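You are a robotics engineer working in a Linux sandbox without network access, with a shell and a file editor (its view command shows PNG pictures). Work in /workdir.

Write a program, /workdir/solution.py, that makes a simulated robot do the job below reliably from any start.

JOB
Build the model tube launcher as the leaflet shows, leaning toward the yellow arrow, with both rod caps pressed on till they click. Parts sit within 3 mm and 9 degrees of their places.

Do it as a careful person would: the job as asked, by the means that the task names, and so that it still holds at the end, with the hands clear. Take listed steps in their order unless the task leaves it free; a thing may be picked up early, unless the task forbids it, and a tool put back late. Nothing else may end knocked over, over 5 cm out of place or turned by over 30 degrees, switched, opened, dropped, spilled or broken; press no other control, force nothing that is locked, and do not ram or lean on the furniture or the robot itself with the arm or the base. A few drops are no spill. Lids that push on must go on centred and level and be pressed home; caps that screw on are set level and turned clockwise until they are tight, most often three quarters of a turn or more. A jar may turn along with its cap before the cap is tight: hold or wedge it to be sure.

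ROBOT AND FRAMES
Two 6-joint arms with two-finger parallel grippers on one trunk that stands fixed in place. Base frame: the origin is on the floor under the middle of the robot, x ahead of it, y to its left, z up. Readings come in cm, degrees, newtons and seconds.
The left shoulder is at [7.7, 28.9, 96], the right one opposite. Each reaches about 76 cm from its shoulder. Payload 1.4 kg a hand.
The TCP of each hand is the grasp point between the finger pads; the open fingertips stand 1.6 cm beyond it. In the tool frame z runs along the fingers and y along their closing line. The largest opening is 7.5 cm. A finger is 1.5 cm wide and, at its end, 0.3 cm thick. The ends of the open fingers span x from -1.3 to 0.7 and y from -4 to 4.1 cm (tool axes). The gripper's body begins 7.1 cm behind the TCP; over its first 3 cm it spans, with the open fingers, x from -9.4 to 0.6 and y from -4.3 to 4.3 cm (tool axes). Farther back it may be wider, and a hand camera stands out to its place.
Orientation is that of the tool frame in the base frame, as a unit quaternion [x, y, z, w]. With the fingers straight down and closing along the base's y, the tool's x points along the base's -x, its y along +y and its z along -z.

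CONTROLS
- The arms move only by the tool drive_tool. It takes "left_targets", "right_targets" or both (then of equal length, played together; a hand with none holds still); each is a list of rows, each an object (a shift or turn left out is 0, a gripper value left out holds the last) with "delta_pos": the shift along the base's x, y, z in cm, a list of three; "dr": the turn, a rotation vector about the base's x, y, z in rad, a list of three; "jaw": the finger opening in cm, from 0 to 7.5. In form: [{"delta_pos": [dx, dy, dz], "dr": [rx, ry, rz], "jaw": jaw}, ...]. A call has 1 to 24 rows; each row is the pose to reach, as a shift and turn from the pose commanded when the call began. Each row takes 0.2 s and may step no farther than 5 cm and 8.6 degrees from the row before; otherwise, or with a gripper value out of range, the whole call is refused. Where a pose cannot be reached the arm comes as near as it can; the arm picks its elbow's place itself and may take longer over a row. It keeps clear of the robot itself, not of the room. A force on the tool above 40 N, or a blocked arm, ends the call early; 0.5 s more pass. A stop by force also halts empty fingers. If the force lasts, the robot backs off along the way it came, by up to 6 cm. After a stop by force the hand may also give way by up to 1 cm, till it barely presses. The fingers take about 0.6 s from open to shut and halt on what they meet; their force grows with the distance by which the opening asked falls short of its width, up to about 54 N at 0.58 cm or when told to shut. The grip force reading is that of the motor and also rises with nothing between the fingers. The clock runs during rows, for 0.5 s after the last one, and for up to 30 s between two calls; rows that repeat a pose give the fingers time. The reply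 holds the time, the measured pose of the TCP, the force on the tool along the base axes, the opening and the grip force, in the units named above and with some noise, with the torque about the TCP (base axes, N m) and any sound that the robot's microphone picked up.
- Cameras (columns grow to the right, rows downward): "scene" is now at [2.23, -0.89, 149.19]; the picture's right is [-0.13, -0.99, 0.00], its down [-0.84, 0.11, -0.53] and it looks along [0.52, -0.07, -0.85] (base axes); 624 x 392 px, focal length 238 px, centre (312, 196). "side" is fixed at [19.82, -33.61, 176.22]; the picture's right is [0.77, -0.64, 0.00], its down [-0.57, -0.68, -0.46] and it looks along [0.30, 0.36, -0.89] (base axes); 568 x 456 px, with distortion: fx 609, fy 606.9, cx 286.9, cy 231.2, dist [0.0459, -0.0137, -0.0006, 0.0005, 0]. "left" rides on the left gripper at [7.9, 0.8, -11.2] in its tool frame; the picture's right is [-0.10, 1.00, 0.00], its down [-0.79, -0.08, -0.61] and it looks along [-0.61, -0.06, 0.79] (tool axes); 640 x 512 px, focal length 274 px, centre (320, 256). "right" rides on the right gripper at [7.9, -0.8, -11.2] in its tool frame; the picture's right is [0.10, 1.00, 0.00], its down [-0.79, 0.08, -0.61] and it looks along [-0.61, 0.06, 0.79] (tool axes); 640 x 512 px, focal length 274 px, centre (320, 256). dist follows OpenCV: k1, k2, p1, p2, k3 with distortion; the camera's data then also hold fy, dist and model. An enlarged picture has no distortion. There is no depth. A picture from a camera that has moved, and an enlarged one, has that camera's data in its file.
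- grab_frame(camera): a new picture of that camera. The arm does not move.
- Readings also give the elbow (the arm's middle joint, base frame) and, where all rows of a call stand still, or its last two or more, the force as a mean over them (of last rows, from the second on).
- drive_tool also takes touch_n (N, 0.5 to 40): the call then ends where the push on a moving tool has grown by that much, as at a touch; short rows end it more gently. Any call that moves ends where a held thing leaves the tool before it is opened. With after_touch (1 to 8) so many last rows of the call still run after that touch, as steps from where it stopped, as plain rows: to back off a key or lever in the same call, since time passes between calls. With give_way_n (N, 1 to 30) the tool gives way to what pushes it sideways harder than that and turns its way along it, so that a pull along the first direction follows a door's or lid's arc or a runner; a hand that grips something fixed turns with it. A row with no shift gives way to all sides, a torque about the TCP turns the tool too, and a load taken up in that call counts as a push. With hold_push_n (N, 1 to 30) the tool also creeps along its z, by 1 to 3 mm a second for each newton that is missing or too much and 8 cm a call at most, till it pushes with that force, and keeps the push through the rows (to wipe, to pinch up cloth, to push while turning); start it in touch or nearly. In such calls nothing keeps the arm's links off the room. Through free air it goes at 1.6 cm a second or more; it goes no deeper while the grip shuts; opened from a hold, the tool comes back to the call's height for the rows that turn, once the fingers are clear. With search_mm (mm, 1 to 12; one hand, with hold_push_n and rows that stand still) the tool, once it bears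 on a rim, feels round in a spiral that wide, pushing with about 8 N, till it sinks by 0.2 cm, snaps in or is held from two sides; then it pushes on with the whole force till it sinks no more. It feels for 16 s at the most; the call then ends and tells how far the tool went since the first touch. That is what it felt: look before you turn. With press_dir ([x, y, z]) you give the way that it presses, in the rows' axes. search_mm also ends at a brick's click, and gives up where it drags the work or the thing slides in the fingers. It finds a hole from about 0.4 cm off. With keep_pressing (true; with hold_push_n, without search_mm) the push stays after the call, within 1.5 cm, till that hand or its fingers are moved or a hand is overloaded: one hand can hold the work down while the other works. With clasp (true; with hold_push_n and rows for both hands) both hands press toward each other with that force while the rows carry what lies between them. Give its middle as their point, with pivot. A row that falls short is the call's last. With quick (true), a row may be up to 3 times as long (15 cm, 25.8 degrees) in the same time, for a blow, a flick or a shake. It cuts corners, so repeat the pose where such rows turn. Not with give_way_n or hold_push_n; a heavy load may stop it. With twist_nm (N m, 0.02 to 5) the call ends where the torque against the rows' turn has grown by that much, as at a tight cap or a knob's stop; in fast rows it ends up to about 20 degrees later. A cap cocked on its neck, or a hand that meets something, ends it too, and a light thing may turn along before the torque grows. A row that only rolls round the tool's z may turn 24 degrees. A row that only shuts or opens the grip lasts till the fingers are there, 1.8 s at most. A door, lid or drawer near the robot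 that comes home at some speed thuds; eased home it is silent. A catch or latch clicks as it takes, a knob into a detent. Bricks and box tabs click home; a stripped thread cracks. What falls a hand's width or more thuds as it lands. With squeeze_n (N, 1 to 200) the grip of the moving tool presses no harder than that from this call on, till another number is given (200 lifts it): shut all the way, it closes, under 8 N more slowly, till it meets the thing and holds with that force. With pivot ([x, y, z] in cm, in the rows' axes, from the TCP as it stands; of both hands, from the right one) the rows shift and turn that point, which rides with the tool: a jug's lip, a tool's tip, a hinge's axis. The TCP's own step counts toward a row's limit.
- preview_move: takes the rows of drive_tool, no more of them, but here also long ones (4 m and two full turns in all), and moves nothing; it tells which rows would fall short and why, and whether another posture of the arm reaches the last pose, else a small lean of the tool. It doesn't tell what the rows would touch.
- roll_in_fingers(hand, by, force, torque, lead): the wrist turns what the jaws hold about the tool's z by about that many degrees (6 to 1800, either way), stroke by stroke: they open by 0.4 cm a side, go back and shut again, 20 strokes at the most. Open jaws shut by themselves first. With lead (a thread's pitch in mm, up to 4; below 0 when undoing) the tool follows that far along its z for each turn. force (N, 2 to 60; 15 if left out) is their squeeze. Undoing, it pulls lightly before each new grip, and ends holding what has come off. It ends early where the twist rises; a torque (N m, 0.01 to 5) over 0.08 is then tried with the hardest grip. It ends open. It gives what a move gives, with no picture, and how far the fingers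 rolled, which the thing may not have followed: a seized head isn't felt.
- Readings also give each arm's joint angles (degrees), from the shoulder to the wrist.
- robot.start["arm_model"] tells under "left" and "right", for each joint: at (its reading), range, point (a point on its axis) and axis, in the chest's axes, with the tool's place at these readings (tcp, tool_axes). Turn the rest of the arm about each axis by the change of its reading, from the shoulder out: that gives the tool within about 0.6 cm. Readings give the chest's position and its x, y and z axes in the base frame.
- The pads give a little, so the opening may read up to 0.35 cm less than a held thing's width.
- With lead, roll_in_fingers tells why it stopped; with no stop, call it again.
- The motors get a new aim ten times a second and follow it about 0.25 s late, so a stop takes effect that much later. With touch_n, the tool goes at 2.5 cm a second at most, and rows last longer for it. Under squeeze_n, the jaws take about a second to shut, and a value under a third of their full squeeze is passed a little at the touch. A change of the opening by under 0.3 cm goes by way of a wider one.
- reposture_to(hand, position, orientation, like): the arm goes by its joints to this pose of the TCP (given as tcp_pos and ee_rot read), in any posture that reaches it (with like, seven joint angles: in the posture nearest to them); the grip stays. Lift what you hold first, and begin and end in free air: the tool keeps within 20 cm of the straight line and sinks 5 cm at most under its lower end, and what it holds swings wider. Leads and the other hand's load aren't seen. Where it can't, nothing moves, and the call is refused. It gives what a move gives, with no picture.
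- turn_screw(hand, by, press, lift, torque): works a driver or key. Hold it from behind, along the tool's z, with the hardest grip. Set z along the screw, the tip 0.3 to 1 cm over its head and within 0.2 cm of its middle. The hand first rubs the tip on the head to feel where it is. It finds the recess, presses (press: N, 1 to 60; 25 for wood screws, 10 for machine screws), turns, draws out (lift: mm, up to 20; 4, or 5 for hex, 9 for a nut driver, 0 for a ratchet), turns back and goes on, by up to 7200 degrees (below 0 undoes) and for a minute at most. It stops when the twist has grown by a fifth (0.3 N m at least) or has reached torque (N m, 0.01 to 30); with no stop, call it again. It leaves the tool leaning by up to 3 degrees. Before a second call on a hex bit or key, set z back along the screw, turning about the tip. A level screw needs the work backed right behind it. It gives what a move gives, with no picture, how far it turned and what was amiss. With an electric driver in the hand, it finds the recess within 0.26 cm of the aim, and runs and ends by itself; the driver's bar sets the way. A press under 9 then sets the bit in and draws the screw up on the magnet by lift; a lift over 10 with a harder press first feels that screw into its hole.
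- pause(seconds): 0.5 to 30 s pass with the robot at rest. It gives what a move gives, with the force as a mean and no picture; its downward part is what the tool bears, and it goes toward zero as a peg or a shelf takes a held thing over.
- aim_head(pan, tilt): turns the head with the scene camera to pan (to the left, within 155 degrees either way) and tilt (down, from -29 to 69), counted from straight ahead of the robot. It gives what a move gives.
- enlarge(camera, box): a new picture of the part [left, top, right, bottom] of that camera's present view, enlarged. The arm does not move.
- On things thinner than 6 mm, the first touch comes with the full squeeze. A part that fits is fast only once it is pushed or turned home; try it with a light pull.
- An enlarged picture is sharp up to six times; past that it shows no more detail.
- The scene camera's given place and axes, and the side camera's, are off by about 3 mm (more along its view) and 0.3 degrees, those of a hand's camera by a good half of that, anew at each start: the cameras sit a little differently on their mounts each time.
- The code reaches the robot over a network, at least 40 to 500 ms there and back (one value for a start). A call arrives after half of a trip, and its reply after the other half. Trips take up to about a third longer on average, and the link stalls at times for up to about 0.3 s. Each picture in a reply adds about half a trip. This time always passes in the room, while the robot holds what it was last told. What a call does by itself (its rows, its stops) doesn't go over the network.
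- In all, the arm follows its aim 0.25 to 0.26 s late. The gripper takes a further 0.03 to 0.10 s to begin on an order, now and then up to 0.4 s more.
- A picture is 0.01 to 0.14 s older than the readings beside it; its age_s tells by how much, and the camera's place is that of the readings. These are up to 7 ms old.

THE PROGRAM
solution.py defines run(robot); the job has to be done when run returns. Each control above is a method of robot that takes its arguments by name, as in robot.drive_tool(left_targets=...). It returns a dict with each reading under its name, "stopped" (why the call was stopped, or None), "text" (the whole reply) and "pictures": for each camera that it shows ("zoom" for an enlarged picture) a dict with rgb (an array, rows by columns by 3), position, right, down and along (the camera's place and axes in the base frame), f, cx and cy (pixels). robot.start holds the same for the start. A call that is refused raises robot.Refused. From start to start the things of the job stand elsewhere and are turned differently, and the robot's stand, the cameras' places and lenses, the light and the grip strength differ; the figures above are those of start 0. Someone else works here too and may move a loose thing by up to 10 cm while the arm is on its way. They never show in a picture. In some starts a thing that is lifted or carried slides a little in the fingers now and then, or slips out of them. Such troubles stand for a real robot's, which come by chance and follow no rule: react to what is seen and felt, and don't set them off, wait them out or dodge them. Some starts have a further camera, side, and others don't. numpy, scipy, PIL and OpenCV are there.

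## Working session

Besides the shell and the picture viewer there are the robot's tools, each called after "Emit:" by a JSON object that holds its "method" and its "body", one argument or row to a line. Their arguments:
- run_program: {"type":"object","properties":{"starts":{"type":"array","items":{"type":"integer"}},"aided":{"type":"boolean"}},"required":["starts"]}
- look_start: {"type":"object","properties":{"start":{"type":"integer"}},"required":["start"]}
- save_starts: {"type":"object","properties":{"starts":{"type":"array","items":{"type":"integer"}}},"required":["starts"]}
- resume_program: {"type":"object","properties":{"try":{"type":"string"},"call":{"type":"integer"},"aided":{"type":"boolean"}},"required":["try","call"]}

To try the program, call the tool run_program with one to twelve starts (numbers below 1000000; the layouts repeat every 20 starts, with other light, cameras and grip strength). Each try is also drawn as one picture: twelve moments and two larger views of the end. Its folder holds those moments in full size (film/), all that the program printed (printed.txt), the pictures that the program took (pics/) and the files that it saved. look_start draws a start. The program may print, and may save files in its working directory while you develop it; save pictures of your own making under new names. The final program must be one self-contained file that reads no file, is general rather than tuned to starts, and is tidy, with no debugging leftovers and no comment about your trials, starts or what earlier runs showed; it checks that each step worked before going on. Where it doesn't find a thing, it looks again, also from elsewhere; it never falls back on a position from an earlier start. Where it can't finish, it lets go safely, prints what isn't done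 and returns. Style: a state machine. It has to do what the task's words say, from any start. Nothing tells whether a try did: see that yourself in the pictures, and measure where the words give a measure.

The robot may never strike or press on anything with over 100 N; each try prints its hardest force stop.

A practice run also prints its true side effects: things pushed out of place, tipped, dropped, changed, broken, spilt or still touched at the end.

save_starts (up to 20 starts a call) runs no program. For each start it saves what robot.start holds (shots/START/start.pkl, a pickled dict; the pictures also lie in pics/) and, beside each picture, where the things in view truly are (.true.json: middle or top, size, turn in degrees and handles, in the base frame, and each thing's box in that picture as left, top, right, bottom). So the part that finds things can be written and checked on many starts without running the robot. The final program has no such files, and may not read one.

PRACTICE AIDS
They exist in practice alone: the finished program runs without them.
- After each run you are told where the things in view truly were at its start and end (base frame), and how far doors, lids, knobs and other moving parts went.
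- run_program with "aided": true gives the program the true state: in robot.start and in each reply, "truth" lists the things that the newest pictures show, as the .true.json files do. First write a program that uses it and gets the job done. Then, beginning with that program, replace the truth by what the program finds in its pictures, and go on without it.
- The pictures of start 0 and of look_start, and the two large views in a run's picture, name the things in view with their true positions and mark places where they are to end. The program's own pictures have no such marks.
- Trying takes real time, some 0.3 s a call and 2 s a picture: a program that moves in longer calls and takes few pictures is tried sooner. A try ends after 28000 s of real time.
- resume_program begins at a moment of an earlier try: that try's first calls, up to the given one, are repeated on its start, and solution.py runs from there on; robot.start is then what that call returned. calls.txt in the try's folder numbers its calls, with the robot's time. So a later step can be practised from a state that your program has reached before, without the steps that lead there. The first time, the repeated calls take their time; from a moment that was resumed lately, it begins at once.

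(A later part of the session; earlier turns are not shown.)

```bash
cd /workdir/dev; cat p3_fit.py p4_arm.py
```

```text
# ---------------------------------------------------------------- fitting models to pictures

class Picture:
    """A picture with its camera. Poses called 'seen' are in this camera's frame."""

    def __init__(self, data):
        self.rgb = np.asarray(data['rgb'], np.float32)
        self.f = float(data['f'])
        self.centre = np.array([data['cx'], data['cy']], float) - 0.5
        axes = np.column_stack([data['right'], data['down'], data['along']])
        self.camera = pose(Rotation.from_matrix(axes).as_matrix(), data['position'])
        self.size = np.array(self.rgb.shape[1::-1])
        self.smooth = cv2.GaussianBlur(self.rgb, (0, 0), 0.8)
        self.maps = {}

    def pixels(self, points):
        points = np.asarray(points, float)
        return points[..., :2] / np.maximum(points[..., 2:], 0.5) * self.f + self.centre

    def rays(self, pixels):
        flat = (np.asarray(pixels, float) - self.centre) / self.f
        return np.concatenate([flat, np.ones_like(flat[..., :1])], -1)

    def inside(self, pixels, border=3):
        return np.all((pixels >= border) & (pixels < self.size - border), -1)

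    def colours(self, pixels):
        pixels = np.asarray(pixels, np.float32)
        grid = pixels.reshape(len(pixels), -1, 2)
        out = cv2.remap(self.smooth, grid, None, cv2.INTER_LINEAR, borderMode=cv2.BORDER_REPLICATE)
        return out.reshape(pixels.shape[:-1] + (3,))

    def edges(self, shape, seen, blockers=()):
        """The model's edge points that show: in the camera's frame, in pixels, and their normals."""
        points, tangents = shape.outline(inv(seen)[:3, 3])
        points, tangents = apply(seen, points), tangents @ seen[:3, :3].T
        pixels = self.pixels(points)
        along = self.pixels(points + 0.01 * tangents) - pixels
        keep = self.inside(pixels) & (points[:, 2] > 2) & (norm(along, axis=1) * points[:, 2] > 0.002 * self.f)
        for other, place, margin in blockers:
            back = inv(place)
            keep[keep] = ~other.hides(apply(back, points[keep]), back[:3, 3], margin)
        along = unit(along[keep])
        return points[keep], pixels[keep], np.column_stack([along[:, 1], -along[:, 0]])

    def edge_offsets(self, pixels, normals, reach):
        """How far along its normal each point is from the likeliest edge, and that edge's contrast."""
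        steps = np.arange(-int(reach) - 3, int(reach) + 4)
        along = normals[:, ::-1] * (-1, 1)
        line = pixels[:, None] + steps[:, None] * normals[:, None]
        profile = sum(self.colours(line + k * along[:, None]) for k in (-1.5, 0, 1.5)) / 3
        slope = norm(profile[:, 2:] - profile[:, :-2], axis=2)
        contrast = slope / (norm(profile[:, 1:-1], axis=2) + 60)
        left, middle, right = slope[:, :-2], slope[:, 1:-1], slope[:, 2:]
        peak = (middle > left) & (middle >= right) & (contrast[:, 1:-1] > 0.02)
        place = steps[2:-2] + 0.5 * (left - right) / np.minimum(left - 2 * middle + right, -1e-6)
        merit = peak * np.sqrt(np.minimum(contrast[:, 1:-1], 0.25)) * np.exp(-(steps[2:-2] / (reach + 0.5)) ** 2)
        rows, best = np.arange(len(pixels)), merit.argmax(1)
        found = merit[rows, best] > 0
        return np.where(found, place[rows, best], 99.0), found * contrast[rows, best + 1]

    def edge_maps(self, scale):
        """For eight directions, how much a shrunken picture shows an edge across that direction."""
        if scale not in self.maps:
            small = cv2.resize(self.smooth, None, fx=1 / scale, fy=1 / scale, interpolation=cv2.INTER_AREA)
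            level = norm(small, axis=2) + 60
            gx, gy = (cv2.Sobel(small, cv2.CV_32F, *d) / 4 for d in ((1, 0), (0, 1)))
            whole = np.sqrt((gx ** 2 + gy ** 2).sum(2)) + 1e-3
            strength = np.clip((whole / level - 0.02) / 0.08, 0, 1)
            layers = []
            for a in np.arange(8) * np.pi / 8:
                share = norm(gx * float(np.cos(a)) + gy * float(np.sin(a)), axis=2) / whole
                layer = cv2.dilate(strength * share ** 10, np.ones((2, 2)))
                layer = cv2.GaussianBlur(layer, (0, 0), 0.9)
                layers.append(layer - 0.7 * cv2.blur(layer, (15, 15)))
            self.maps[scale] = layers
        return self.maps[scale]


class Fit:
    """A fitted pose: share of the model's edge points that lie on edges, and how many those are."""

    def __init__(self, seen, share=0.0, count=0, spread=np.full(6, np.inf)):
        self.seen, self.share, self.count, self.spread = seen, share, count, spread


def refine(picture, shape, seen, blockers=(), expected=None, frame=None,
           sigma=(4, 4, 4, 1, 1, 1), reaches=(8, 6, 4, 3, 2, 2)):
    """Moves a model onto the edges near it.

    It is drawn toward the expected pose; sigma tells how far that may be off, in degrees about
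    and cm along the axes of frame (the model's own if none is given).
    """
    expected = seen if expected is None else expected
    frame = expected if frame is None else frame
    back = inv(frame)
    stiffness = np.diag(1 / np.r_[np.radians(sigma[:3]), sigma[3:]] ** 2)
    for reach in reaches:
        points, pixels, normals = picture.edges(shape, seen, blockers)
        if len(points) < 8:
            return Fit(seen)
        offsets, contrast = picture.edge_offsets(pixels, normals, reach)
        pull = np.column_stack([normals, -(normals * points[:, :2]).sum(1) / points[:, 2]])
        pull = (pull * picture.f / points[:, 2:]) @ frame[:3, :3]
        rates = np.hstack([np.cross(apply(back, points), pull), pull])
        off = back @ seen @ inv(expected) @ frame
        off = np.r_[turn_vector(off), off[:3, 3]]
        step = np.zeros(6)
        for width in np.array([1.0, 0.6, 0.4, 0.3]) * reach:
            weight = 0.5 * np.minimum(contrast / 0.08, 1) / (1 + ((offsets - rates @ step) / width) ** 2) ** 2
            normal = rates.T @ (rates * weight[:, None]) + stiffness
            step = np.linalg.solve(normal, rates.T @ (weight * offsets) - stiffness @ off)
        seen = frame @ pose(turn(step[:3]), step[3:]) @ back @ seen
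    on_edge = np.abs(offsets - rates @ step) < 0.9
    spread = np.sqrt(np.diag(inv(normal)))
    return Fit(seen, on_edge.mean(), int(on_edge.sum()), np.r_[np.degrees(spread[:3]), spread[3:]])


def match(picture, shape, guesses, reach, blockers=(), keep=3):
    """Slides each guessed pose over the picture by up to reach cm; gives the best few poses."""
    found = []
    for seen in guesses:
        points, pixels, normals = picture.edges(shape, seen, blockers)
        if len(points) < 8:
            continue
        middle = points.mean(0)
        scale = int(np.clip(round(np.sqrt(pixels.var(0).sum()) / 35), 1, 4))
        layers = picture.edge_maps(scale)
        span = max(2, int(reach * picture.f / middle[2] / scale))
        height, width = layers[0].shape
        every = max(1, len(points) // 160)
        cells = ((pixels[::every] + 0.5) / scale).round().astype(int)
        ways = (np.arctan2(normals[::every, 1], normals[::every, 0]) * 8 / np.pi).round().astype(int) % 8
        score = np.zeros((2 * span + 1, 2 * span + 1), np.float32)
        for (u, v), way in zip(cells - span, ways):
            patch = layers[way][max(v, 0):min(v + 2 * span + 1, height), max(u, 0):min(u + 2 * span + 1, width)]
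            top, left = max(-v, 0), max(-u, 0)
            score[top:top + patch.shape[0], left:left + patch.shape[1]] += patch
        for _ in range(2):
            v, u = np.unravel_index(score.argmax(), score.shape)
            target = picture.rays(picture.pixels(middle) + scale * (np.array([u, v]) - span))
            found.append((score[v, u] / len(cells), pose(swing(middle, target)) @ seen))
            score[max(v - 4, 0):v + 5, max(u - 4, 0):u + 5] = -np.inf
    found.sort(key=lambda item: -item[0])
    return [seen for _, seen in found[:keep]]


def search(picture, shape, expected, reach, blockers=(), rolls=(-6, -3, 0, 3, 6), **prior):
    """Finds a model that may be up to reach cm to the side of where it is expected."""
    points = picture.edges(shape, expected, blockers)[0]
    if len(points) < 8:
        return Fit(expected)
    middle = points.mean(0)
    guesses = [shift(*(middle * depth)) @ spin(unit(middle), roll) @ expected
               for roll in rolls for depth in (-0.04, 0, 0.04)]
    starts = [expected] + match(picture, shape, guesses, reach, blockers, keep=4)
    fits = [refine(picture, shape, seen, blockers, expected, **prior) for seen in starts]
    return max(fits, key=lambda fit: fit.share * fit.count)


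def enlarged(robot, name, lens, points, margin):
    """A new picture of camera name round points (in its frame); lens is any whole picture of it."""
    pixels = lens.pixels(points)
    border = margin * lens.f / max(np.median(points[:, 2]), 5)
    low, high = np.maximum(pixels.min(0) - border, 0), np.minimum(pixels.max(0) + border, lens.size)
    size = lens.size * np.clip(((high - low) / lens.size).max(), 1 / 6, 1)
    corner = np.clip((low + high - size) / 2, 0, lens.size - size)
    return Picture(robot.enlarge(camera=name, box=np.r_[corner, corner + size].tolist())['pictures']['zoom'])


# ---------------------------------------------------------------- arms

class Trouble(Exception):
    """A step did not go as it should."""


class Arm:
    """One arm, steered joint by joint so that the friction of each joint is allowed for.

    A joint comes to rest short of its order: by centre + band when it went up, by
    centre - band when it went down. Both numbers are learnt from every free move.
    """
    JOINTS = [0, 1, 3, 4, 5, 6]
    BAND = np.array([0.38, 1.8, 0.95, 1.2, 1.2, 0.7])
    STIFFNESS = np.array([80, 80, 80, 10, 10, 10])
    SCATTER = np.array([0.06, 0.15, 0.15, 0.1, 0.1, 0.1])

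    def __init__(self, robot, side):
        self.robot, self.side = robot, side
        model = robot.start['arm_model'][side]
        chest = pose(np.transpose(robot.start['chest axes']), robot.start['chest position'])
        self.zero = np.array(model['at'])[self.JOINTS]
        self.low, self.high = (np.array(model['range'])[self.JOINTS] + (5, -5)).T
        self.low[2] = 25
        self.pivots = apply(chest, np.array(model['point'])[self.JOINTS])
        self.axes = unit(np.array(model['axis'])[self.JOINTS] @ chest[:3, :3].T)
        self.home = chest @ pose(Rotation.from_matrix(np.transpose(model['tool_axes'])).as_matrix(), model['tcp'])
        self.offset = np.zeros(6)
        self.read(robot.start)
        self.lens = Picture(robot.start['pictures'][side])
        self.eye = inv(self.tool) @ self.lens.camera
        self.order = self.q.copy()
        self.friction = np.column_stack([np.zeros(6), self.BAND])
        self.doubt = np.array([np.diag([0.7, 0.15 * band]) ** 2 for band in self.BAND])

    def chain(self, q):
        """The tool's pose at these joint angles, and its shift and turn (rad) per degree of each."""
        frame, pivots, axes = np.eye(4), [], []
        for pivot, axis, change in zip(self.pivots, self.axes, q - self.zero):
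            pivots.append(apply(frame, pivot))
            axes.append(frame[:3, :3] @ axis)
            rotation = turn(axis * np.radians(change))
            frame = frame @ pose(rotation, pivot - rotation @ pivot)
        tool = frame @ self.home
        return tool, np.radians(np.vstack([np.cross(axes, tool[:3, 3] - pivots).T, np.transpose(axes)]))

    def solve(self, goal, q=None):
        """Joint angles for a pose of the tool; out of reach, its position counts for more than its turn."""
        q = (self.q if q is None else q) + self.offset
        scale = np.array([1, 1, 1, 5, 5, 5])
        for _ in range(40):
            tool, rates = self.chain(q)
            error, rates = difference(goal, tool) * scale, rates * scale[:, None]
            for _ in range(2):
                step = np.linalg.solve(rates.T @ rates + 2e-5 * np.eye(6), rates.T @ error)
                rates[:, ((q <= self.low) & (step < 0)) | ((q >= self.high) & (step > 0))] = 0
            q = np.clip(q + step * min(1, 15 / np.abs(step).max(initial=1)), self.low, self.high)
            if np.abs(step).max() < 0.003:
                break
        return q - self.offset

    def reaches(self, goal):
        """Whether the arm gets there with its elbow still well bent and no joint near its limit."""
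        q = self.solve(goal, np.array([0, 35, 80, 45, 90, 0.0])) + self.offset
        return q[2] > 38 and np.all((q > self.low + 2) & (q < self.high - 2))

    def read(self, reply):
        self.reply = reply
        q = np.array(reply[self.side + '_joint angles'])[self.JOINTS]
        told = pose(Rotation.from_quat(reply[self.side + '_ee_rot']).as_matrix(), reply[self.side + '_tcp_pos'])
        tool, rates = self.chain(q)
        weight = np.array([4, 4, 4, 50, 50, 50])
        rates = rates * weight[:, None]
        self.q = q + np.linalg.solve(rates.T @ rates + np.eye(6), rates.T @ (difference(told, tool) * weight))
        self.opening = reply[self.side + '_opening']

    @property
    def tool(self):
        return self.chain(self.q + self.offset)[0]

    @property
    def camera(self):
        return self.tool @ self.eye

    def play(self, orders, jaw=None, **options):
        """Sends joint orders, one to a row; steps too long for a row are split."""
        steps, last = [], self.order
        for order in orders:
            gap = difference(self.chain(order)[0], self.chain(last)[0])
            count = int(max(norm(gap[:3]) / 4.5, np.degrees(norm(gap[3:])) / 8)) + 1
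            steps += list(np.linspace(last, order, count + 1)[1:])
            last = order
        for batch in np.array_split(steps, (len(steps) + 23) // 24):
            start = self.chain(self.order)[0]
            gaps = [difference(self.chain(order)[0], start) for order in batch]
            rows = [{'delta_pos': gap[:3].tolist(), 'dr': gap[3:].tolist()} for gap in gaps]
            if jaw is not None:
                rows[0]['jaw'] = float(jaw)
            self.read(self.robot.drive_tool(**{self.side + '_targets': rows}, **options))
            self.order = batch[-1]

    def follow(self, legs, least=0.08, learn=True, **options):
        """Goes along legs, each a list of joint angles, leading each joint by its friction."""
        centre, band = self.friction.T
        orders, start, last = [], self.q, self.q
        for leg in legs:
            path = np.vstack([last, leg])
            moving = np.ptp(path, axis=0) > least
            ways = np.sign(np.diff(path, axis=0)) * moving
            orders.append(last + centre + 0.9 * band * ways[0])
            orders += list(np.where(moving, path[1:], last) + centre + band * ways)
            last = np.where(moving, path[-1], last)
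        self.play(orders + orders[-1:], **options)
        travel = np.abs(self.q - start).max()
        self.doubt += np.diag([0.04 + 0.02 * travel, 0.003 * travel]) ** 2
        if learn:
            self.learn(ways[-1])

    def learn(self, ways):
        for j in np.flatnonzero(ways):
            row = np.array([1, ways[j]])
            gain = self.doubt[j] @ row / (row @ self.doubt[j] @ row + self.SCATTER[j] ** 2)
            self.friction[j] += gain * (self.order[j] - self.q[j] - row @ self.friction[j])
            self.doubt[j] -= np.outer(gain, row @ self.doubt[j])

    def line(self, goal, start=None, pace=3.0):
        """Joint angles along the straight way to goal, at about pace cm a row, easing to a stop."""
        q = self.q if start is None else start
        tool = self.chain(q + self.offset)[0]
        gap = difference(goal, tool)
        rows = max(norm(gap[:3]), np.degrees(norm(gap[3:])) / 2) / pace
        count = int(1.5 * rows) + 2
        path = []
        for share in np.sin(np.arange(1, count + 1) / count * np.pi / 2):
            q = self.solve(pose(turn(share * gap[3:]) @ tool[:3, :3], tool[:3, 3] + share * gap[:3]), q)
            path.append(q)
        return path

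    def move(self, *goals, pace=3.0, **options):
        legs = []
        for goal in goals:
            legs.append(self.line(goal, legs[-1][-1] if legs else None, pace))
        self.follow(legs, **options)

    def travel(self, goal, height, **options):
        """Goes up to at least this height, across, and down to goal."""
        top = max(height, goal[2, 3])
        up, over = shift(z=max(top - self.tool[2, 3], 0)) @ self.tool, shift(z=top - goal[2, 3]) @ goal
        self.move(up, over, goal, pace=3.5, **options)

    def settle(self, goal, point, axis, tolerance):
        """Brings a point of the tool to where goal has it; the wrist makes up the last bit across axis."""
        across = np.eye(3) - np.outer(axis, axis)
        for _ in range(6):
            tool, rates = self.chain(self.q + self.offset)
            gap, twist = apply(goal, point) - apply(tool, point), difference(goal, tool)[3:]
            if norm(across @ gap) > 0.3 or abs(gap @ axis) > max(0.15, tolerance) or norm(twist) > 0.02:
                self.move(goal, pace=1.5)
            elif norm(across @ gap) > tolerance or abs(twist @ axis) > tolerance / 8:
                moves = rates[:3, 3:] + np.cross(rates[3:, 3:].T, apply(tool, point) - tool[:3, 3]).T
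                rates = np.vstack([across @ moves, axis @ rates[3:, 3:]])
                step = np.linalg.lstsq(rates, np.r_[across @ gap, twist @ axis], rcond=None)[0]
                self.follow([[self.q + np.r_[0, 0, 0, np.clip(step, -1.5, 1.5)]]], least=0.04)
            else:
                return

    def push(self, point, force):
        """Stays where it is and bears on what a point of the tool touches with this force (N)."""
        tool, rates = self.chain(self.q + self.offset)
        moves = rates[:3] + np.cross(rates[3:].T, tool[:3, :3] @ point).T
        torque = np.degrees(force @ moves) / 100
        bend = np.degrees(torque / self.STIFFNESS)
        centre, band = self.friction.T
        order = self.q + centre + bend + np.clip(bend, -band, band)
        self.play(list(np.linspace(self.order, order, 6)[1:]) + [order] * 2)

    def set_jaw(self, opening, **options):
        self.play([self.q + self.friction[:, 0]] * 4, jaw=opening, **options)

    def look(self, points, margin=0.8):
        """A picture by the hand's camera, enlarged round these points."""
        return enlarged(self.robot, self.side, self.lens, apply(inv(self.camera), points), margin)

    def blocker(self):
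        return hand_shape(self.opening), inv(self.eye), 0.12
```

```bash
cd /workdir/dev; cat p5_find.py p6_job.py
```

```text
# ---------------------------------------------------------------- finding things on the table

class Kind:
    """A sort of part: its model, its colour and points that show it, and how it is gripped.

    Grips are poses of the tool in the part's frame; width is what the fingers then span.
    """

    def __init__(self, name, shape, colour, marks, grips=(), width=0.0, symmetry=360):
        self.name, self.shape, self.colour, self.marks = name, shape, colour, np.array(marks, float)
        self.grips, self.width, self.symmetry = grips, width, symmetry
        self.round = symmetry == 0
        self.size = np.ptp(shape.point[:, :2], axis=0).min()
        self.height = shape.point[:, 2].max()


def grip(yaw, lean, height):
    """Fingers from above, leaning toward their camera, that pinch a part's axis at this height."""
    return shift(z=height) @ spin(Z, yaw) @ spin(Y, -lean) @ DOWN @ shift(0.25, 0, -1.0)


def plate_kind(name, height, colour):
    marks = [(x, y, height) for x in (-2, 0, 2) for y in (-4.6, -1.5, 1.5, 4.6)]
    return Kind(name, plate_shape(height), colour, marks, [grip(yaw, 15, 0.95) for yaw in (-90, 90)], 5.6, 180)


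def tube_kind(colour):
    return Kind(colour + ' tube', tube_shape(), colour, [(0, 0, z) for z in (6.5, 7.0, 7.5, 8.0)],
                [grip(0, 30, 8.0)], 1.4, 0)


MOUNT = Kind('mount', mount_shape(), 'green', ring(2.0, PEG_FOOT, 8))
RACK = Kind('rack', rack_shape(), 'wood', square(4.2, 2.4, 2.2), symmetry=180)
CRADLE = Kind('cradle', cradle_shape(), 'green', apply(SLOPE, square(1.8, 4, 0) + square(1, 2, 0)),
              [grip(yaw, 20, 1.0) for yaw in (-90, 90)], 5.0)
BREECH_PLATE = plate_kind('breech plate', BREECH, 'grey')
GUIDE_PLATE = plate_kind('guide plate', GUIDE, 'white')
SPACERS = Kind('spacer', spacer_shape(), 'yellow', [(0, 0, z) for z in (0.6, 0.9, 1.2)],
               [grip(0, 25, 1.7)], 1.5, 0)
CAPS = Kind('rod cap', cap_shape(), 'black', np.vstack([ring(0.4, 0.4, 4), ring(0.4, 1.4, 4)]),
            [grip(0, 25, 1.15)], 1.6, 0)
RED_TUBE, BLUE_TUBE = tube_kind('red'), tube_kind('blue')


def painted(picture, rgb, colour):
    """Which of these colours of the picture count as the named one."""
    r, g, b = np.moveaxis(rgb, -1, 0)
    level = (r + g + b) / np.percentile(picture.smooth[::8, ::8].sum(2), 65)
    neutral = (r < 1.35 * b) & (b < 1.45 * r)
    return {'green': (g > 1.6 * r + 5) & (g > b),
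            'yellow': (b < 0.42 * g) & (g > 0.62 * r) & (level > 0.15),
            'red': r > 2.5 * g + 10,
            'blue': (b > 1.15 * r + 5) & (b > 0.95 * g),
            'wood': (r > 1.3 * b) & (r > g) & (g > 1.1 * b),
            'black': (level < 0.4) & (r < 1.8 * b + 10) & (g < 1.6 * r + 5),
            'white': neutral & (level > 0.92),
            'grey': neutral & (level > 0.35) & (level < 0.92)}[colour]


def shows(picture, points, colour):
    """The share of these points (camera's frame) that have the named colour."""
    pixels = picture.pixels(points)
    return (painted(picture, picture.colours(pixels), colour) & picture.inside(pixels)).mean()


def on_level(picture, pixel, level):
    """The point at this height that a pixel shows."""
    ray = picture.camera[:3, :3] @ picture.rays(pixel)
    return picture.camera[:3, 3] + ray * (level - picture.camera[2, 3]) / min(ray[2], -0.05)


def likely_spots(picture, kind, level, count):
    """Points at this height where the picture has the kind's colour and many edges."""
    distance = norm(on_level(picture, picture.centre, level) - picture.camera[:3, 3])
    size = min(kind.size, 6) * picture.f / distance
    edges = np.max(picture.edge_maps(1), axis=0).clip(0)
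    colour = painted(picture, picture.smooth, kind.colour).astype(np.float32)
    cue = cv2.GaussianBlur(colour, (0, 0), size / 3) ** 2 * cv2.GaussianBlur(edges, (0, 0), size / 2)
    for _ in range(count):
        v, u = np.unravel_index(cue.argmax(), cue.shape)
        if cue[v, u] < 0.003:
            return
        cv2.circle(cue, (int(u), int(v)), int(size) + 1, 0, -1)
        yield on_level(picture, (u, v), level)


def standing(picture, kind, level, level_doubt=0.15):
    """The places where the picture shows this kind of part standing at this height, best first."""
    back, middle = inv(picture.camera), kind.marks.mean(0)
    yaws = [0] if kind.round else np.arange(0, kind.symmetry, 10)
    found = []
    for spot in likely_spots(picture, kind, level + middle[2], 12):
        guesses = [back @ shift(*spot) @ spin(Z, yaw) @ shift(*-middle) for yaw in yaws]
        for seen in match(picture, kind.shape, guesses, min(kind.size / 2, 3.5), keep=4):
            spot = on_level(picture, picture.pixels(apply(seen, middle)), level + middle[2])
            guess = back @ shift(*spot) @ spin(Z, heading(picture.camera @ seen)) @ shift(*-middle)
            fit = refine(picture, kind.shape, guess, sigma=(0.3, 0.3, 0.1 if kind.round else 10, 2, 2, level_doubt),
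                         reaches=(5, 4, 3, 2, 2))
            whole = picture.inside(picture.pixels(apply(fit.seen, kind.shape.point))).mean() > 0.95
            if whole and fit.share > 0.65 and shows(picture, apply(fit.seen, kind.marks), kind.colour) > 0.6:
                found.append((fit.share, picture.camera @ fit.seen))
    return distinct(found, kind.size)


def distinct(found, distance):
    """Of (merit, place) pairs, the best at each spot, best first."""
    kept = []
    for merit, place in sorted(found, key=lambda item: -item[0]):
        if all(norm(place[:3, 3] - other[:3, 3]) > distance for _, other in kept):
            kept.append((merit, place))
    return kept


def upright(place):
    return shift(*place[:3, 3]) @ spin(Z, heading(place))


# ---------------------------------------------------------------- the job

class Step:
    """One part of the leaflet: its seat on the cradle (the cradle's: on the mount) and how far it slides to it."""

    def __init__(self, kind, seat, travel):
        self.kind, self.seat, self.travel = kind, seat, travel


def leaflet():
    steps = [Step(CRADLE, shift(z=PEG_FOOT), PEG_TOP - PEG_FOOT), Step(BREECH_PLATE, SLOPE, ROD_LENGTH)]
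    steps += [Step(SPACERS, SLOPE @ shift(0, y, BREECH), ROD_LENGTH - BREECH) for y in (ROD_Y, -ROD_Y)]
    steps += [Step(GUIDE_PLATE, SLOPE @ shift(z=BREECH + SPACER), ROD_LENGTH - BREECH - SPACER)]
    steps += [Step(CAPS, SLOPE @ shift(0, y, STACK), ROD_LENGTH - STACK) for y in (ROD_Y, -ROD_Y)]
    for x, row in ((1.5, (RED_TUBE, BLUE_TUBE, RED_TUBE)), (-1.5, (BLUE_TUBE, RED_TUBE, BLUE_TUBE))):
        steps += [Step(kind, SLOPE @ shift(x, y, TUBE_FOOT), STACK - TUBE_FOOT) for kind, y in zip(row, (3, 0, -3))]
    return steps


class Job:
    """The state machine. Each state is a method that returns the next state, or None at the end."""

    def __init__(self, robot):
        self.robot = robot
        self.arms = [Arm(robot, side) for side in ('left', 'right')]
        self.head = None
        self.todo, self.built = leaflet(), []
        self.mount = self.cradle = self.rack = None
        self.loose = {}
        self.arm = self.part = self.grip = self.seat = self.held = None

    def run(self):
        state = self.find_mount
        while state:
            state = state()

    # ---- helpers

    @property
    def step(self):
        return self.todo[0]

    @property
    def level(self):
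        return self.mount[2, 3]

    @property
    def base(self):
        """The place of what the present part goes onto."""
        return self.cradle if self.built else self.mount

    def base_shape(self):
        if not self.built:
            return MOUNT.shape
        shape = Shape().add(CRADLE.shape)
        for step in self.built[1:]:
            shape.add(step.kind.shape, step.seat)
        return shape

    def park(self, arm):
        side = 1 if arm.side == 'left' else -1
        goal = shift(25, 45 * side, 102) @ DOWN
        if norm(goal[:3, 3] - arm.tool[:3, 3]) > 5:
            arm.travel(goal, 98)

    def head_view(self, centre, half_x, half_y, height):
        corners = np.array(square(half_x, half_y, 0) + square(half_x, half_y, height)) + centre
        return enlarged(self.robot, 'scene', self.head, apply(inv(self.head.camera), corners), 0)

    def fit(self, picture, shape, place, blockers, sigma, reach=0.0):
        """Fits a model to a picture of the working hand; blockers are (shape, place, margin) in the base frame."""
        camera = self.arm.camera
        back = inv(camera)
        blockers = [self.arm.blocker()] + [(other, back @ at, margin) for other, at, margin in blockers]
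        if reach:
            fit = search(picture, shape, back @ place, reach, blockers, rolls=(-2, 0, 2), sigma=sigma)
        else:
            fit = refine(picture, shape, back @ place, blockers, sigma=sigma)
        fit.place = camera @ fit.seen
        return fit

    def doubt(self, kind, degrees, cm):
        return (degrees, degrees, 0.05 if kind.round else degrees, cm, cm, cm)

    # ---- getting to know the table

    def find_mount(self):
        for arm in self.arms:
            self.park(arm)
        for pan, tilt in ((0, 52), (30, 52), (-30, 52), (0, 35), (0, 66)):
            self.robot.aim_head(pan=pan, tilt=tilt)
            self.head = Picture(self.robot.grab_frame(camera='scene')['pictures']['scene'])
            for _, rough in standing(self.head, MOUNT, 75, 5):
                picture = self.head_view(rough[:3, 3], 10, 10, 6)
                for _, place in standing(picture, MOUNT, rough[2, 3], 3):
                    for way in (upright(place), upright(place) @ spin(Z, 180)):
                        arrow = (np.array(ARROW) + np.mean(ARROW, 0)) / 2
                        if shows(picture, apply(inv(picture.camera) @ way, arrow), 'yellow') > 0.6:
                            self.mount = way
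                            return self.survey
        raise Trouble('the mount with its arrow is not to be seen')

    def survey(self):
        for arm in self.arms:
            self.park(arm)
        pictures = [self.head_view(self.mount[:3, 3] + (1.5, y, 0), 20, 22, 6) for y in (21, -21)]
        for kind in {step.kind for step in self.todo} - {RED_TUBE, BLUE_TUBE} | {RACK}:
            found = [item for picture in pictures for item in standing(picture, kind, self.level)]
            self.loose[kind] = [upright(place) for _, place in distinct(found, kind.size)]
        self.rack = self.loose[RACK][0]
        for kind in (RED_TUBE, BLUE_TUBE):
            places = [self.rack @ shift(x, y, 0.3) for x, y in RACK_HOLES]
            self.loose[kind] = [shift(*place[:3, 3]) for place in places if any(
                shows(picture, apply(inv(picture.camera) @ place, kind.marks), kind.colour) > 0.7
                for picture in pictures)]
        return self.choose if self.arm else self.calibrate

    def calibrate(self):
        """Each hand finds its own fingers and the mount in one picture, and so learns its errors."""
        for arm, side in zip(self.arms[::-1], (-1, 1)):
            self.arm = arm
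            arm.travel(shift(*self.mount[:3, 3]) @ shift(-4, 3 * side, 15) @ spin(Y, -20) @ DOWN, 98, jaw=7.5)
            hand = hand_shape(arm.opening)
            picture = arm.look(np.vstack([apply(self.mount, MOUNT.shape.point), apply(arm.tool, hand.point)]), 1.5)
            fingers = search(picture, hand, inv(arm.eye), 0.6, rolls=(0,), frame=np.eye(4),
                             sigma=(0.2, 0.2, 0.2, 0.2, 0.2, 0.2))
            if fingers.share > 0.5:
                arm.eye = inv(fingers.seen)
            mount = search(picture, MOUNT.shape, inv(arm.camera) @ self.mount, 4, [arm.blocker()],
                           sigma=(5, 5, 5, 2, 2, 2))
            if mount.share < 0.55:
                raise Trouble(f'the {arm.side} hand does not see the mount')
            arm.offset += arm.solve(self.mount @ inv(mount.seen) @ inv(arm.eye)) - arm.q
            if side < 0:
                self.park(arm)
        return self.choose

    # ---- fetching a part

    def choose(self):
        """Picks the next part, and an arm and a grip that reach both the part and its seat."""
        if not self.todo:
            return self.finish
        kind = self.step.kind
        self.part = min(self.loose[kind], key=lambda place: place[0, 3] - 0.02 * place[1, 3])
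        arms = self.arms if self.part[1, 3] > self.mount[1, 3] else self.arms[::-1]
        for arm in arms:
            for lean in (0, 5, 10, 15):
                for hold in kind.grips:
                    for yaw in range(0, 360, kind.symmetry or 90):
                        seat = self.step.seat @ spin(Z, yaw)
                        edge = shift(*self.part[:3, 3]) @ shift(x=-kind.width / 2)
                        leaning = inv(self.part) @ edge @ spin(Y, -lean) @ inv(edge) @ self.part @ hold
                        goals = [place @ shift(z=z) @ way for z in (0, 7)
                                 for place, way in ((self.part, leaning), (self.base @ seat, hold))]
                        if all(arm.reaches(goal) for goal in goals):
                            if arm is not self.arm:
                                self.park(self.arm)
                            self.arm, self.grip, self.seat, self.held = arm, leaning, seat, inv(hold)
                            return self.approach
        raise Trouble(f'no arm reaches the {kind.name} and its place')

    def see_loose(self, reach):
        kind = self.step.kind
        picture = self.arm.look(apply(self.part, kind.shape.point), 1.0 + reach)
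        blockers = [(RACK.shape, self.rack, 0.1)] if kind in (RED_TUBE, BLUE_TUBE) else []
        fit = self.fit(picture, kind.shape, self.part, blockers, self.doubt(kind, 1.0, 0.7), reach)
        if fit.share < 0.5:
            raise Trouble(f'the {kind.name} is not where it was')
        self.part = fit.place

    def approach(self):
        arm, kind = self.arm, self.step.kind
        pinch = inv(self.grip)[:3, 3]
        clear = min(kind.height, 3.5 if kind is CRADLE else 99) - self.grip[2, 3] + 2.2
        jaw = min(kind.width + 2.0, 7.5)
        arm.travel(shift(z=clear + 1.5) @ self.part @ self.grip, self.level + 20, jaw=jaw)
        self.loose[kind] = [place for place in self.loose[kind] if place is not self.part]
        self.see_loose(1.5)
        arm.move(shift(z=1.0) @ self.part @ self.grip, pace=1.5)
        self.see_loose(0.5)
        arm.settle(self.part @ self.grip, np.zeros(3), Z, 0.12)
        return self.close

    def close(self):
        arm, kind = self.arm, self.step.kind
        arm.set_jaw(0)
        if not -0.45 < arm.opening - kind.width < 0.6:
            raise Trouble(f'the fingers missed the {kind.name}')
        arm.move(self.part @ shift(z=3) @ inv(self.part) @ arm.tool, pace=1.0)
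        return self.carry

    def carry(self):
        arm, step = self.arm, self.step
        above = 7 if step.kind.height > 10 else 3
        arm.travel(self.goal(step.travel + above), self.level + 13 + self.grip[2, 3])
        self.observe(1.2)
        return self.aim

    # ---- fitting it

    def goal(self, height, aside=np.eye(4)):
        """The tool's pose that has the held part this far above its seat."""
        return self.base @ self.seat @ shift(z=height) @ aside @ inv(self.held)

    def relation(self):
        """The held part's pose in the frame of its seat."""
        return inv(self.base @ self.seat) @ self.arm.tool @ self.held

    def miss(self):
        """How far to the side of its seat's axis the part is, at its worst fitting point."""
        points = [(0, -ROD_Y, 0), (0, ROD_Y, 0)] if self.step.kind.symmetry == 180 else [(0, 0, 0)]
        return norm((apply(self.relation(), points) - points)[:, :2], axis=1).max()

    def observe(self, reach=0.0):
        """Measures anew how the part lies in the fingers and where its base stands."""
        arm, kind, shape = self.arm, self.step.kind, self.base_shape()
        part = arm.tool @ self.held
        picture = arm.look(np.vstack([apply(part, kind.shape.point), apply(self.base, shape.point)]))
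        held = self.fit(picture, kind.shape, part, [(shape, self.base, 0.05)], self.doubt(kind, 3, 0.3), reach / 2)
        if held.share < 0.4:
            raise Trouble(f'the {kind.name} is not seen in the fingers')
        self.held = inv(arm.tool) @ held.place
        base = self.fit(picture, shape, self.base, [(kind.shape, held.place, 0.08)], (1, 1, 2, 0.5, 0.5, 0.5),
                        max(reach, 0.5))
        if base.share < 0.4:
            raise Trouble('the launcher is not seen')
        self.set_base(base.place)

    def set_base(self, place):
        if self.built:
            self.cradle = place
        else:
            self.mount = place

    def aim(self):
        arm, step = self.arm, self.step
        axis = (self.base @ self.seat)[:3, 2]
        for gap in (1.0, 0.3, 0.3, 0.3, 0.3):
            arm.settle(self.goal(step.travel + gap), self.held[:3, 3], axis, 0.3 if gap > 0.5 else 0.07)
            self.observe()
            if gap < 0.5 and self.miss() < 0.12:
                break
        return self.enter

    def enter(self):
        """Slides the part toward its seat; where it catches, the hand leans the harder toward the middle."""
        arm, step = self.arm, self.step
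        caught = 0
        for _ in range(16):
            x, y, height = self.relation()[:3, 3]
            if height < 0.15:
                return self.press if step.kind is CAPS else self.release
            inside = height < step.travel - 0.45
            if step.kind is CAPS and inside and caught:
                return self.press
            if caught > 3:
                break
            lead = shift(-x * caught * 1.5, -y * caught * 1.5)
            arm.move(self.goal(max(min(height, step.travel) - (1.6 if inside else 0.7), -0.2 - 0.2 * caught), lead),
                     pace=0.5, learn=False)
            self.observe()
            caught = caught + 1 if min(height, step.travel - 0.2) - self.relation()[2, 3] < 0.2 else 0
        self.tries = getattr(self, 'tries', 0) + 1
        if self.tries > 4:
            raise Trouble('does not go in')
        arm.move(self.goal(step.travel + 0.6), pace=0.8, learn=False)
        return self.aim

    def press(self):
        arm = self.arm
        axis = (self.base @ self.seat)[:3, 2]
        for force in (4, 8, 12, 16, 20, 25, 30):
            arm.push(self.held[:3, 3], -axis * force)
            print('   force', force, arm.reply.get(arm.side + '_mean force'), arm.order - arm.q)
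            self.observe()
            if self.relation()[2, 3] < 0.05:
                break
        arm.push(self.held[:3, 3], 0 * axis)
        return self.release

    def release(self):
        arm, step = self.arm, self.step
        arm.set_jaw(min(step.kind.width + (0.8 if step.kind.round else 1.4), 7.5))
        axis = (self.base @ self.seat)[:3, 2]
        arm.move(shift(*axis * 4.5) @ arm.tool, pace=1.0)
        return self.check

    def check(self):
        arm, step, shape = self.arm, self.step, self.base_shape()
        part = self.base @ self.seat
        picture = arm.look(np.vstack([apply(part, step.kind.shape.point), apply(self.base, shape.point)]))
        base = self.fit(picture, shape, self.base, [(step.kind.shape, part, 0.15)], (1, 1, 2, 0.5, 0.5, 0.5), 0.8)
        self.set_base(base.place)
        fit = self.fit(picture, step.kind.shape, self.base @ self.seat, [(shape, self.base, -0.05)],
                       self.doubt(step.kind, 3, 0.3), 0.5)
        off = inv(self.base @ self.seat) @ fit.place
        print('CHECK', step.kind.name, fit.share, off[:3, 3], np.degrees(turn_vector(off)))
        if step.kind is CRADLE:
            self.cradle = fit.place
        self.built.append(self.todo.pop(0))
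        self.tries = 0
        return self.choose

    def finish(self):
        for arm in self.arms:
            self.park(arm)


def run(robot):
    Job(robot).run()
```

```bash
cd /workdir/dev; cat dbg.py mock.py; ls /workdir /workdir/runs /workdir/pics
```

```text
# ======== development layer
import os, pickle, traceback, time as _time
np.set_printoptions(precision=2, suppress=True, linewidth=170, sign=' ', floatmode='fixed')
_D = dict(n=0, im=None, pic=None, calls=0, log=[], state='')
def _fmt(d): return ' '.join('%.1f' % v for v in d[:3, 3] * 10).replace('-0.0', '0').replace('0.0 ', '0 ') + ' r ' + ' '.join('%.1f' % v for v in np.degrees(turn_vector(d))).replace('-0.0', '0')
def _flush():
    if _D['im'] is not None:
        cv2.putText(_D['im'], '%d %s' % (_D['n'], _D['tag']), (4, 16), 0, .55, (255, 0, 255), 1, cv2.LINE_AA)
        cv2.imwrite('f%03d.jpg' % _D['n'], _D['im'][..., ::-1], [1, 88]); _D['im'] = None
def _draw(pic, shape, seen, blockers):
    if _D['pic'] is not pic:
        _flush(); _D['pic'] = pic; _D['n'] = pic.number; _D['tag'] = _D['state']
    if _D['im'] is None: _D['im'] = np.ascontiguousarray(np.clip(pic.rgb, 0, 255).astype(np.uint8))
    _, px, n = pic.edges(shape, seen, blockers)
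    if len(px):
        o, c = pic.edge_offsets(px, n, 2)
        for (u, v), oo in zip(px, o):
            cv2.circle(_D['im'], (int(round(u*16)), int(round(v*16))), 14, (0,255,255) if abs(oo) < .9 else (255,0,0), -1, cv2.LINE_AA, 4)
_pinit = Picture.__init__
def _pi(self, data): _pinit(self, data); self.number = _D['calls']
Picture.__init__ = _pi
_fit = Job.fit
def _f(self, picture, shape, place, blockers, sigma, reach=0.0, **k):
    fit = _fit(self, picture, shape, place, blockers, sigma, reach, **k)
    back = inv(self.arm.camera)
    _draw(picture, shape, fit.seen, [self.arm.blocker()] + [(o, back @ a, m) for o, a, m in blockers])
    d = inv(place) @ fit.place
    _D.setdefault('fitlog', []).append(dict(call=_D['calls'], side=self.arm.side, q=self.arm.q.copy(), order=self.arm.order.copy(), offset=self.arm.offset.copy(),
        eye=self.arm.eye, seen=fit.seen, share=fit.share, count=fit.count, spread=fit.spread, state=_D['state'], n=len(shape.point), told=picture.camera, built=len(self.built)))
    _D['fits'] = _D.get('fits', '') + ' (%.2f/%d %s)' % (fit.share, fit.count, _fmt(d))
    return fit
Job.fit = _f
def _wrap(name):
    inner = getattr(Job, name)
    def outer(self, *a, **k):
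        _D['fits'] = ''
        try: return inner(self, *a, **k)
        finally:
            r = self.relation() if name == 'observe' else inv(self.grip) @ inv(self.part) @ self.arm.tool
            print('  #%d %s' % (_D['calls'], name[:3]), _fmt(r), _D['fits'])
    setattr(Job, name, outer)
_wrap('observe'); _wrap('see_loose')
class _Robot:
    def __init__(s, robot): s.r = robot; s.start = robot.start
    def __getattr__(s, name):
        def call(**k):
            _D['calls'] += 1; r = getattr(s.r, name)(**k)
            if r.get('stopped'): print('  #%d STOPPED' % _D['calls'], r['stopped'])
            for line in r['text'].split('\n'):
                if any(w in line.lower() for w in ('sound', 'heard', 'click', 'thud', 'short')): print('  #%d TEXT' % _D['calls'], line[:200])
            if 'truth' in r: _D['truth'] = r['truth']
            return r
        return call
_play = Arm.play
def _p(self, orders, **k):
    _play(self, orders, **k)
    _D['log'].append(dict(call=_D['calls'], side=self.side, order=self.order.copy(), q=self.q.copy(), fr=self.friction.copy(), state=_D['state'],
                          r={k: v for k, v in self.reply.items() if k not in ('pictures',)}))
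Arm.play = _p
def _states(job):
    for name in [n for n in vars(Job) if n in STATES]:
        def make(name, inner):
            def outer(self):
                _D['state'] = name + ' ' + (self.step.kind.name if self.todo else '')
                print('#%d %s' % (_D['calls'], _D['state'] if name in ('choose', 'recover') else name), ('open %.2f' % self.arm.opening) if name == 'carry' else '')
                if name == 'choose':
                    pickle.dump({k: v for k, v in vars(self).items() if k in ('mount', 'cradle', 'rack')} | dict(
                        loose={k.name: v for k, v in self.loose.items()}, built=len(self.built), arm=self.arm.side, start=self.robot.start, calls=_D['calls'], head=self.head and vars(self.head) | dict(maps={}),
                        arms=[{k: getattr(a, k) for k in ('order', 'friction', 'doubt', 'offset', 'eye', 'zero', 'low', 'high', 'pivots', 'axes', 'home')} for a in self.arms]),
                        open('state%02d.pkl' % len(self.built), 'wb'))
                    if len(self.built) >= STOP_AFTER: return None
                return inner(self)
            outer.__name__ = name
            return outer
        setattr(Job, name, make(name, getattr(Job, name)))
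STATES = 'find_mount survey calibrate choose approach close carry aim enter slide press release check finish recover let_go regrip nudge review'.split()
def run(robot):
    import builtins, io
    out = io.StringIO(); globals()['print'] = lambda *a, **k: builtins.print(*a, file=out, **k)
    try: _run(robot)
    finally:
        open('log.txt', 'w').write(out.getvalue())
        builtins.print('\n'.join(l[:160] for l in out.getvalue().split('\n') if any(w in l for w in ('Trouble', 'Error', 'STOPPED', 'TEXT', 'not done', 'Done')))[-700:])
def _run(robot):
    rb = _Robot(robot)
    if RESUME: S = pickle.load(open(RESUME, 'rb')); rb.start = S['start']
    job = Job(rb); _states(job)
    try:
        if RESUME:
            _D['calls'] = S['calls']; now = rb.pause(seconds=0.5); job.head = Picture.__new__(Picture); vars(job.head).update(S['head'])
            job.mount, job.cradle, job.rack = S['mount'], S['cradle'], S['rack']
            kinds = {k.name: k for k in globals().values() if isinstance(k, Kind)}
            job.loose = {kinds[k]: v for k, v in S['loose'].items()}
            job.built, job.todo = job.todo[:S['built']], job.todo[S['built']:]
            for a, d in zip(job.arms, S['arms']):
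                vars(a).update(d); a.read(now)
                if a.side == S['arm']: job.arm = a
            job.find_mount = job.choose
        job.run()
    except Exception:
        print(traceback.format_exc()[-900:])
    finally:
        _flush(); pickle.dump(_D['log'], open('log.pkl', 'wb')); pickle.dump(_D.get('fitlog'), open('fits.pkl', 'wb'))
        for a in job.arms: print(a.side, 'offset', a.offset, 'eye', a.eye[:3, 3], 'fr', a.friction.T.ravel())
import pickle,sys,os,types
import numpy as np
src=''.join(open('/workdir/dev/'+f+'.py').read() for f in('p1_geom','p2_models','p3_fit','p4_arm','p5_find','p6_job'))
open('/tmp/mocksol.py','w').write(src); sys.path.insert(0,'/tmp')
from mocksol import *
import mocksol as S
np.set_printoptions(precision=0,suppress=True,linewidth=170)
class R:
    def __init__(s,n):
        s.start=pickle.load(open(f'/workdir/shots/{n}/start.pkl','rb')); s.r=dict(s.start); s.A={h:Arm(s,h) for h in('left','right')}; s.calls=0; s.rows=0
        s.cmd={h:s.A[h].tool for h in s.A}; s.lo={h:s.A[h].q.copy() for h in s.A}; s.hi={h:s.A[h].q.copy() for h in s.A}; s.width=0
    def drive_tool(s,**k):
        s.calls+=1
        for h,a in s.A.items():
            if h+'_targets' not in k: continue
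            c0=s.cmd[h]; assert len(k[h+'_targets'])<=24
            for row in k[h+'_targets']:
                c=pose(turn(row['dr'])@c0[:3,:3],c0[:3,3]+row['delta_pos']); d=difference(c,s.cmd[h]); assert norm(d[:3])<5 and np.degrees(norm(d[3:]))<8.6
                s.cmd[h]=c; lo,hi=a.low.copy(),a.high.copy(); a.low=lo-5; a.high=hi+5; a.low[2]=2; o=a.solve(c); a.low,a.high=lo,hi; s.rows+=1
                if norm(difference(a.chain(o)[0],c))>.05: print('SHORT',h,o)
                a.q=np.clip(a.q,o-a.BAND,o+a.BAND); s.lo[h]=np.minimum(s.lo[h],a.q); s.hi[h]=np.maximum(s.hi[h],a.q)
                if 'jaw' in row: s.r[h+'_opening']=row['jaw'] or s.width
            t=a.tool; s.r[h+'_tcp_pos']=t[:3,3].tolist(); s.r[h+'_ee_rot']=Rotation.from_matrix(t[:3,:3]).as_quat().tolist(); s.r[h+'_joint angles']=np.insert(a.q,2,0).tolist()
        s.r['stopped']=None; s.r['text']=''; return dict(s.r)
def fit(self,picture,shape,place,*a,**k):
    f=Fit(place,1.,200); f.place=place; return f
Job.fit=fit; Arm.look=lambda *a,**k: None
for n in map(int,sys.argv[1:]):
    r=R(n); j=Job(r); j.mount=shift(48.5,3,74.8); j.rack=shift(55,-16.8,74.8); at=lambda x,y,z=74.8: shift(x,y,z)
    j.loose={CRADLE:[at(60.5,22)],BREECH_PLATE:[at(51.9,22)],GUIDE_PLATE:[at(43.1,22)],SPACERS:[at(44,-10),at(44,-15.5)],CAPS:[at(44,-21),at(44,-26.5)],
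      RED_TUBE:[at(52,-12,75.1),at(58,-12,75.1),at(58,-16.8,75.1)],BLUE_TUBE:[at(52,-16.8,75.1),at(52,-21.6,75.1),at(58,-21.6,75.1)]}
    for a in j.arms: j.park(a)
    j.arm=j.arms[0]; st=j.choose
    while st:
        name=st.__name__
        if j.todo: r.width=j.step.kind.width
        if name=='close': print(j.step.kind.name,j.arm.side,j.part[:3,3],'q',j.arm.q,end=' ')
        if name=='release': print('seat q',j.arm.q)
        st=st()
    print(r.calls,r.rows,r.lo,r.hi)
/workdir:
dev
pics
runs
shots
solution.py
start0
summ.py
summ.txt

/workdir/pics:
all_scene0.png
all_scene1.png
leaf.png
m0.png
m1.png
m2.png

/workdir/runs:
002_start0
003_start1
003_start10
003_start11
003_start12
003_start2
003_start3
003_start4
003_start5
003_start6
003_start7
003_start8
003_start9
004_start0
005_start0
006_start1
007_start2
008_start2
009_start3
010_start0
010_start1
010_start2
011_start0
011_start3
011_start5
011_start8
012_start0
013_start0
014_start1
```

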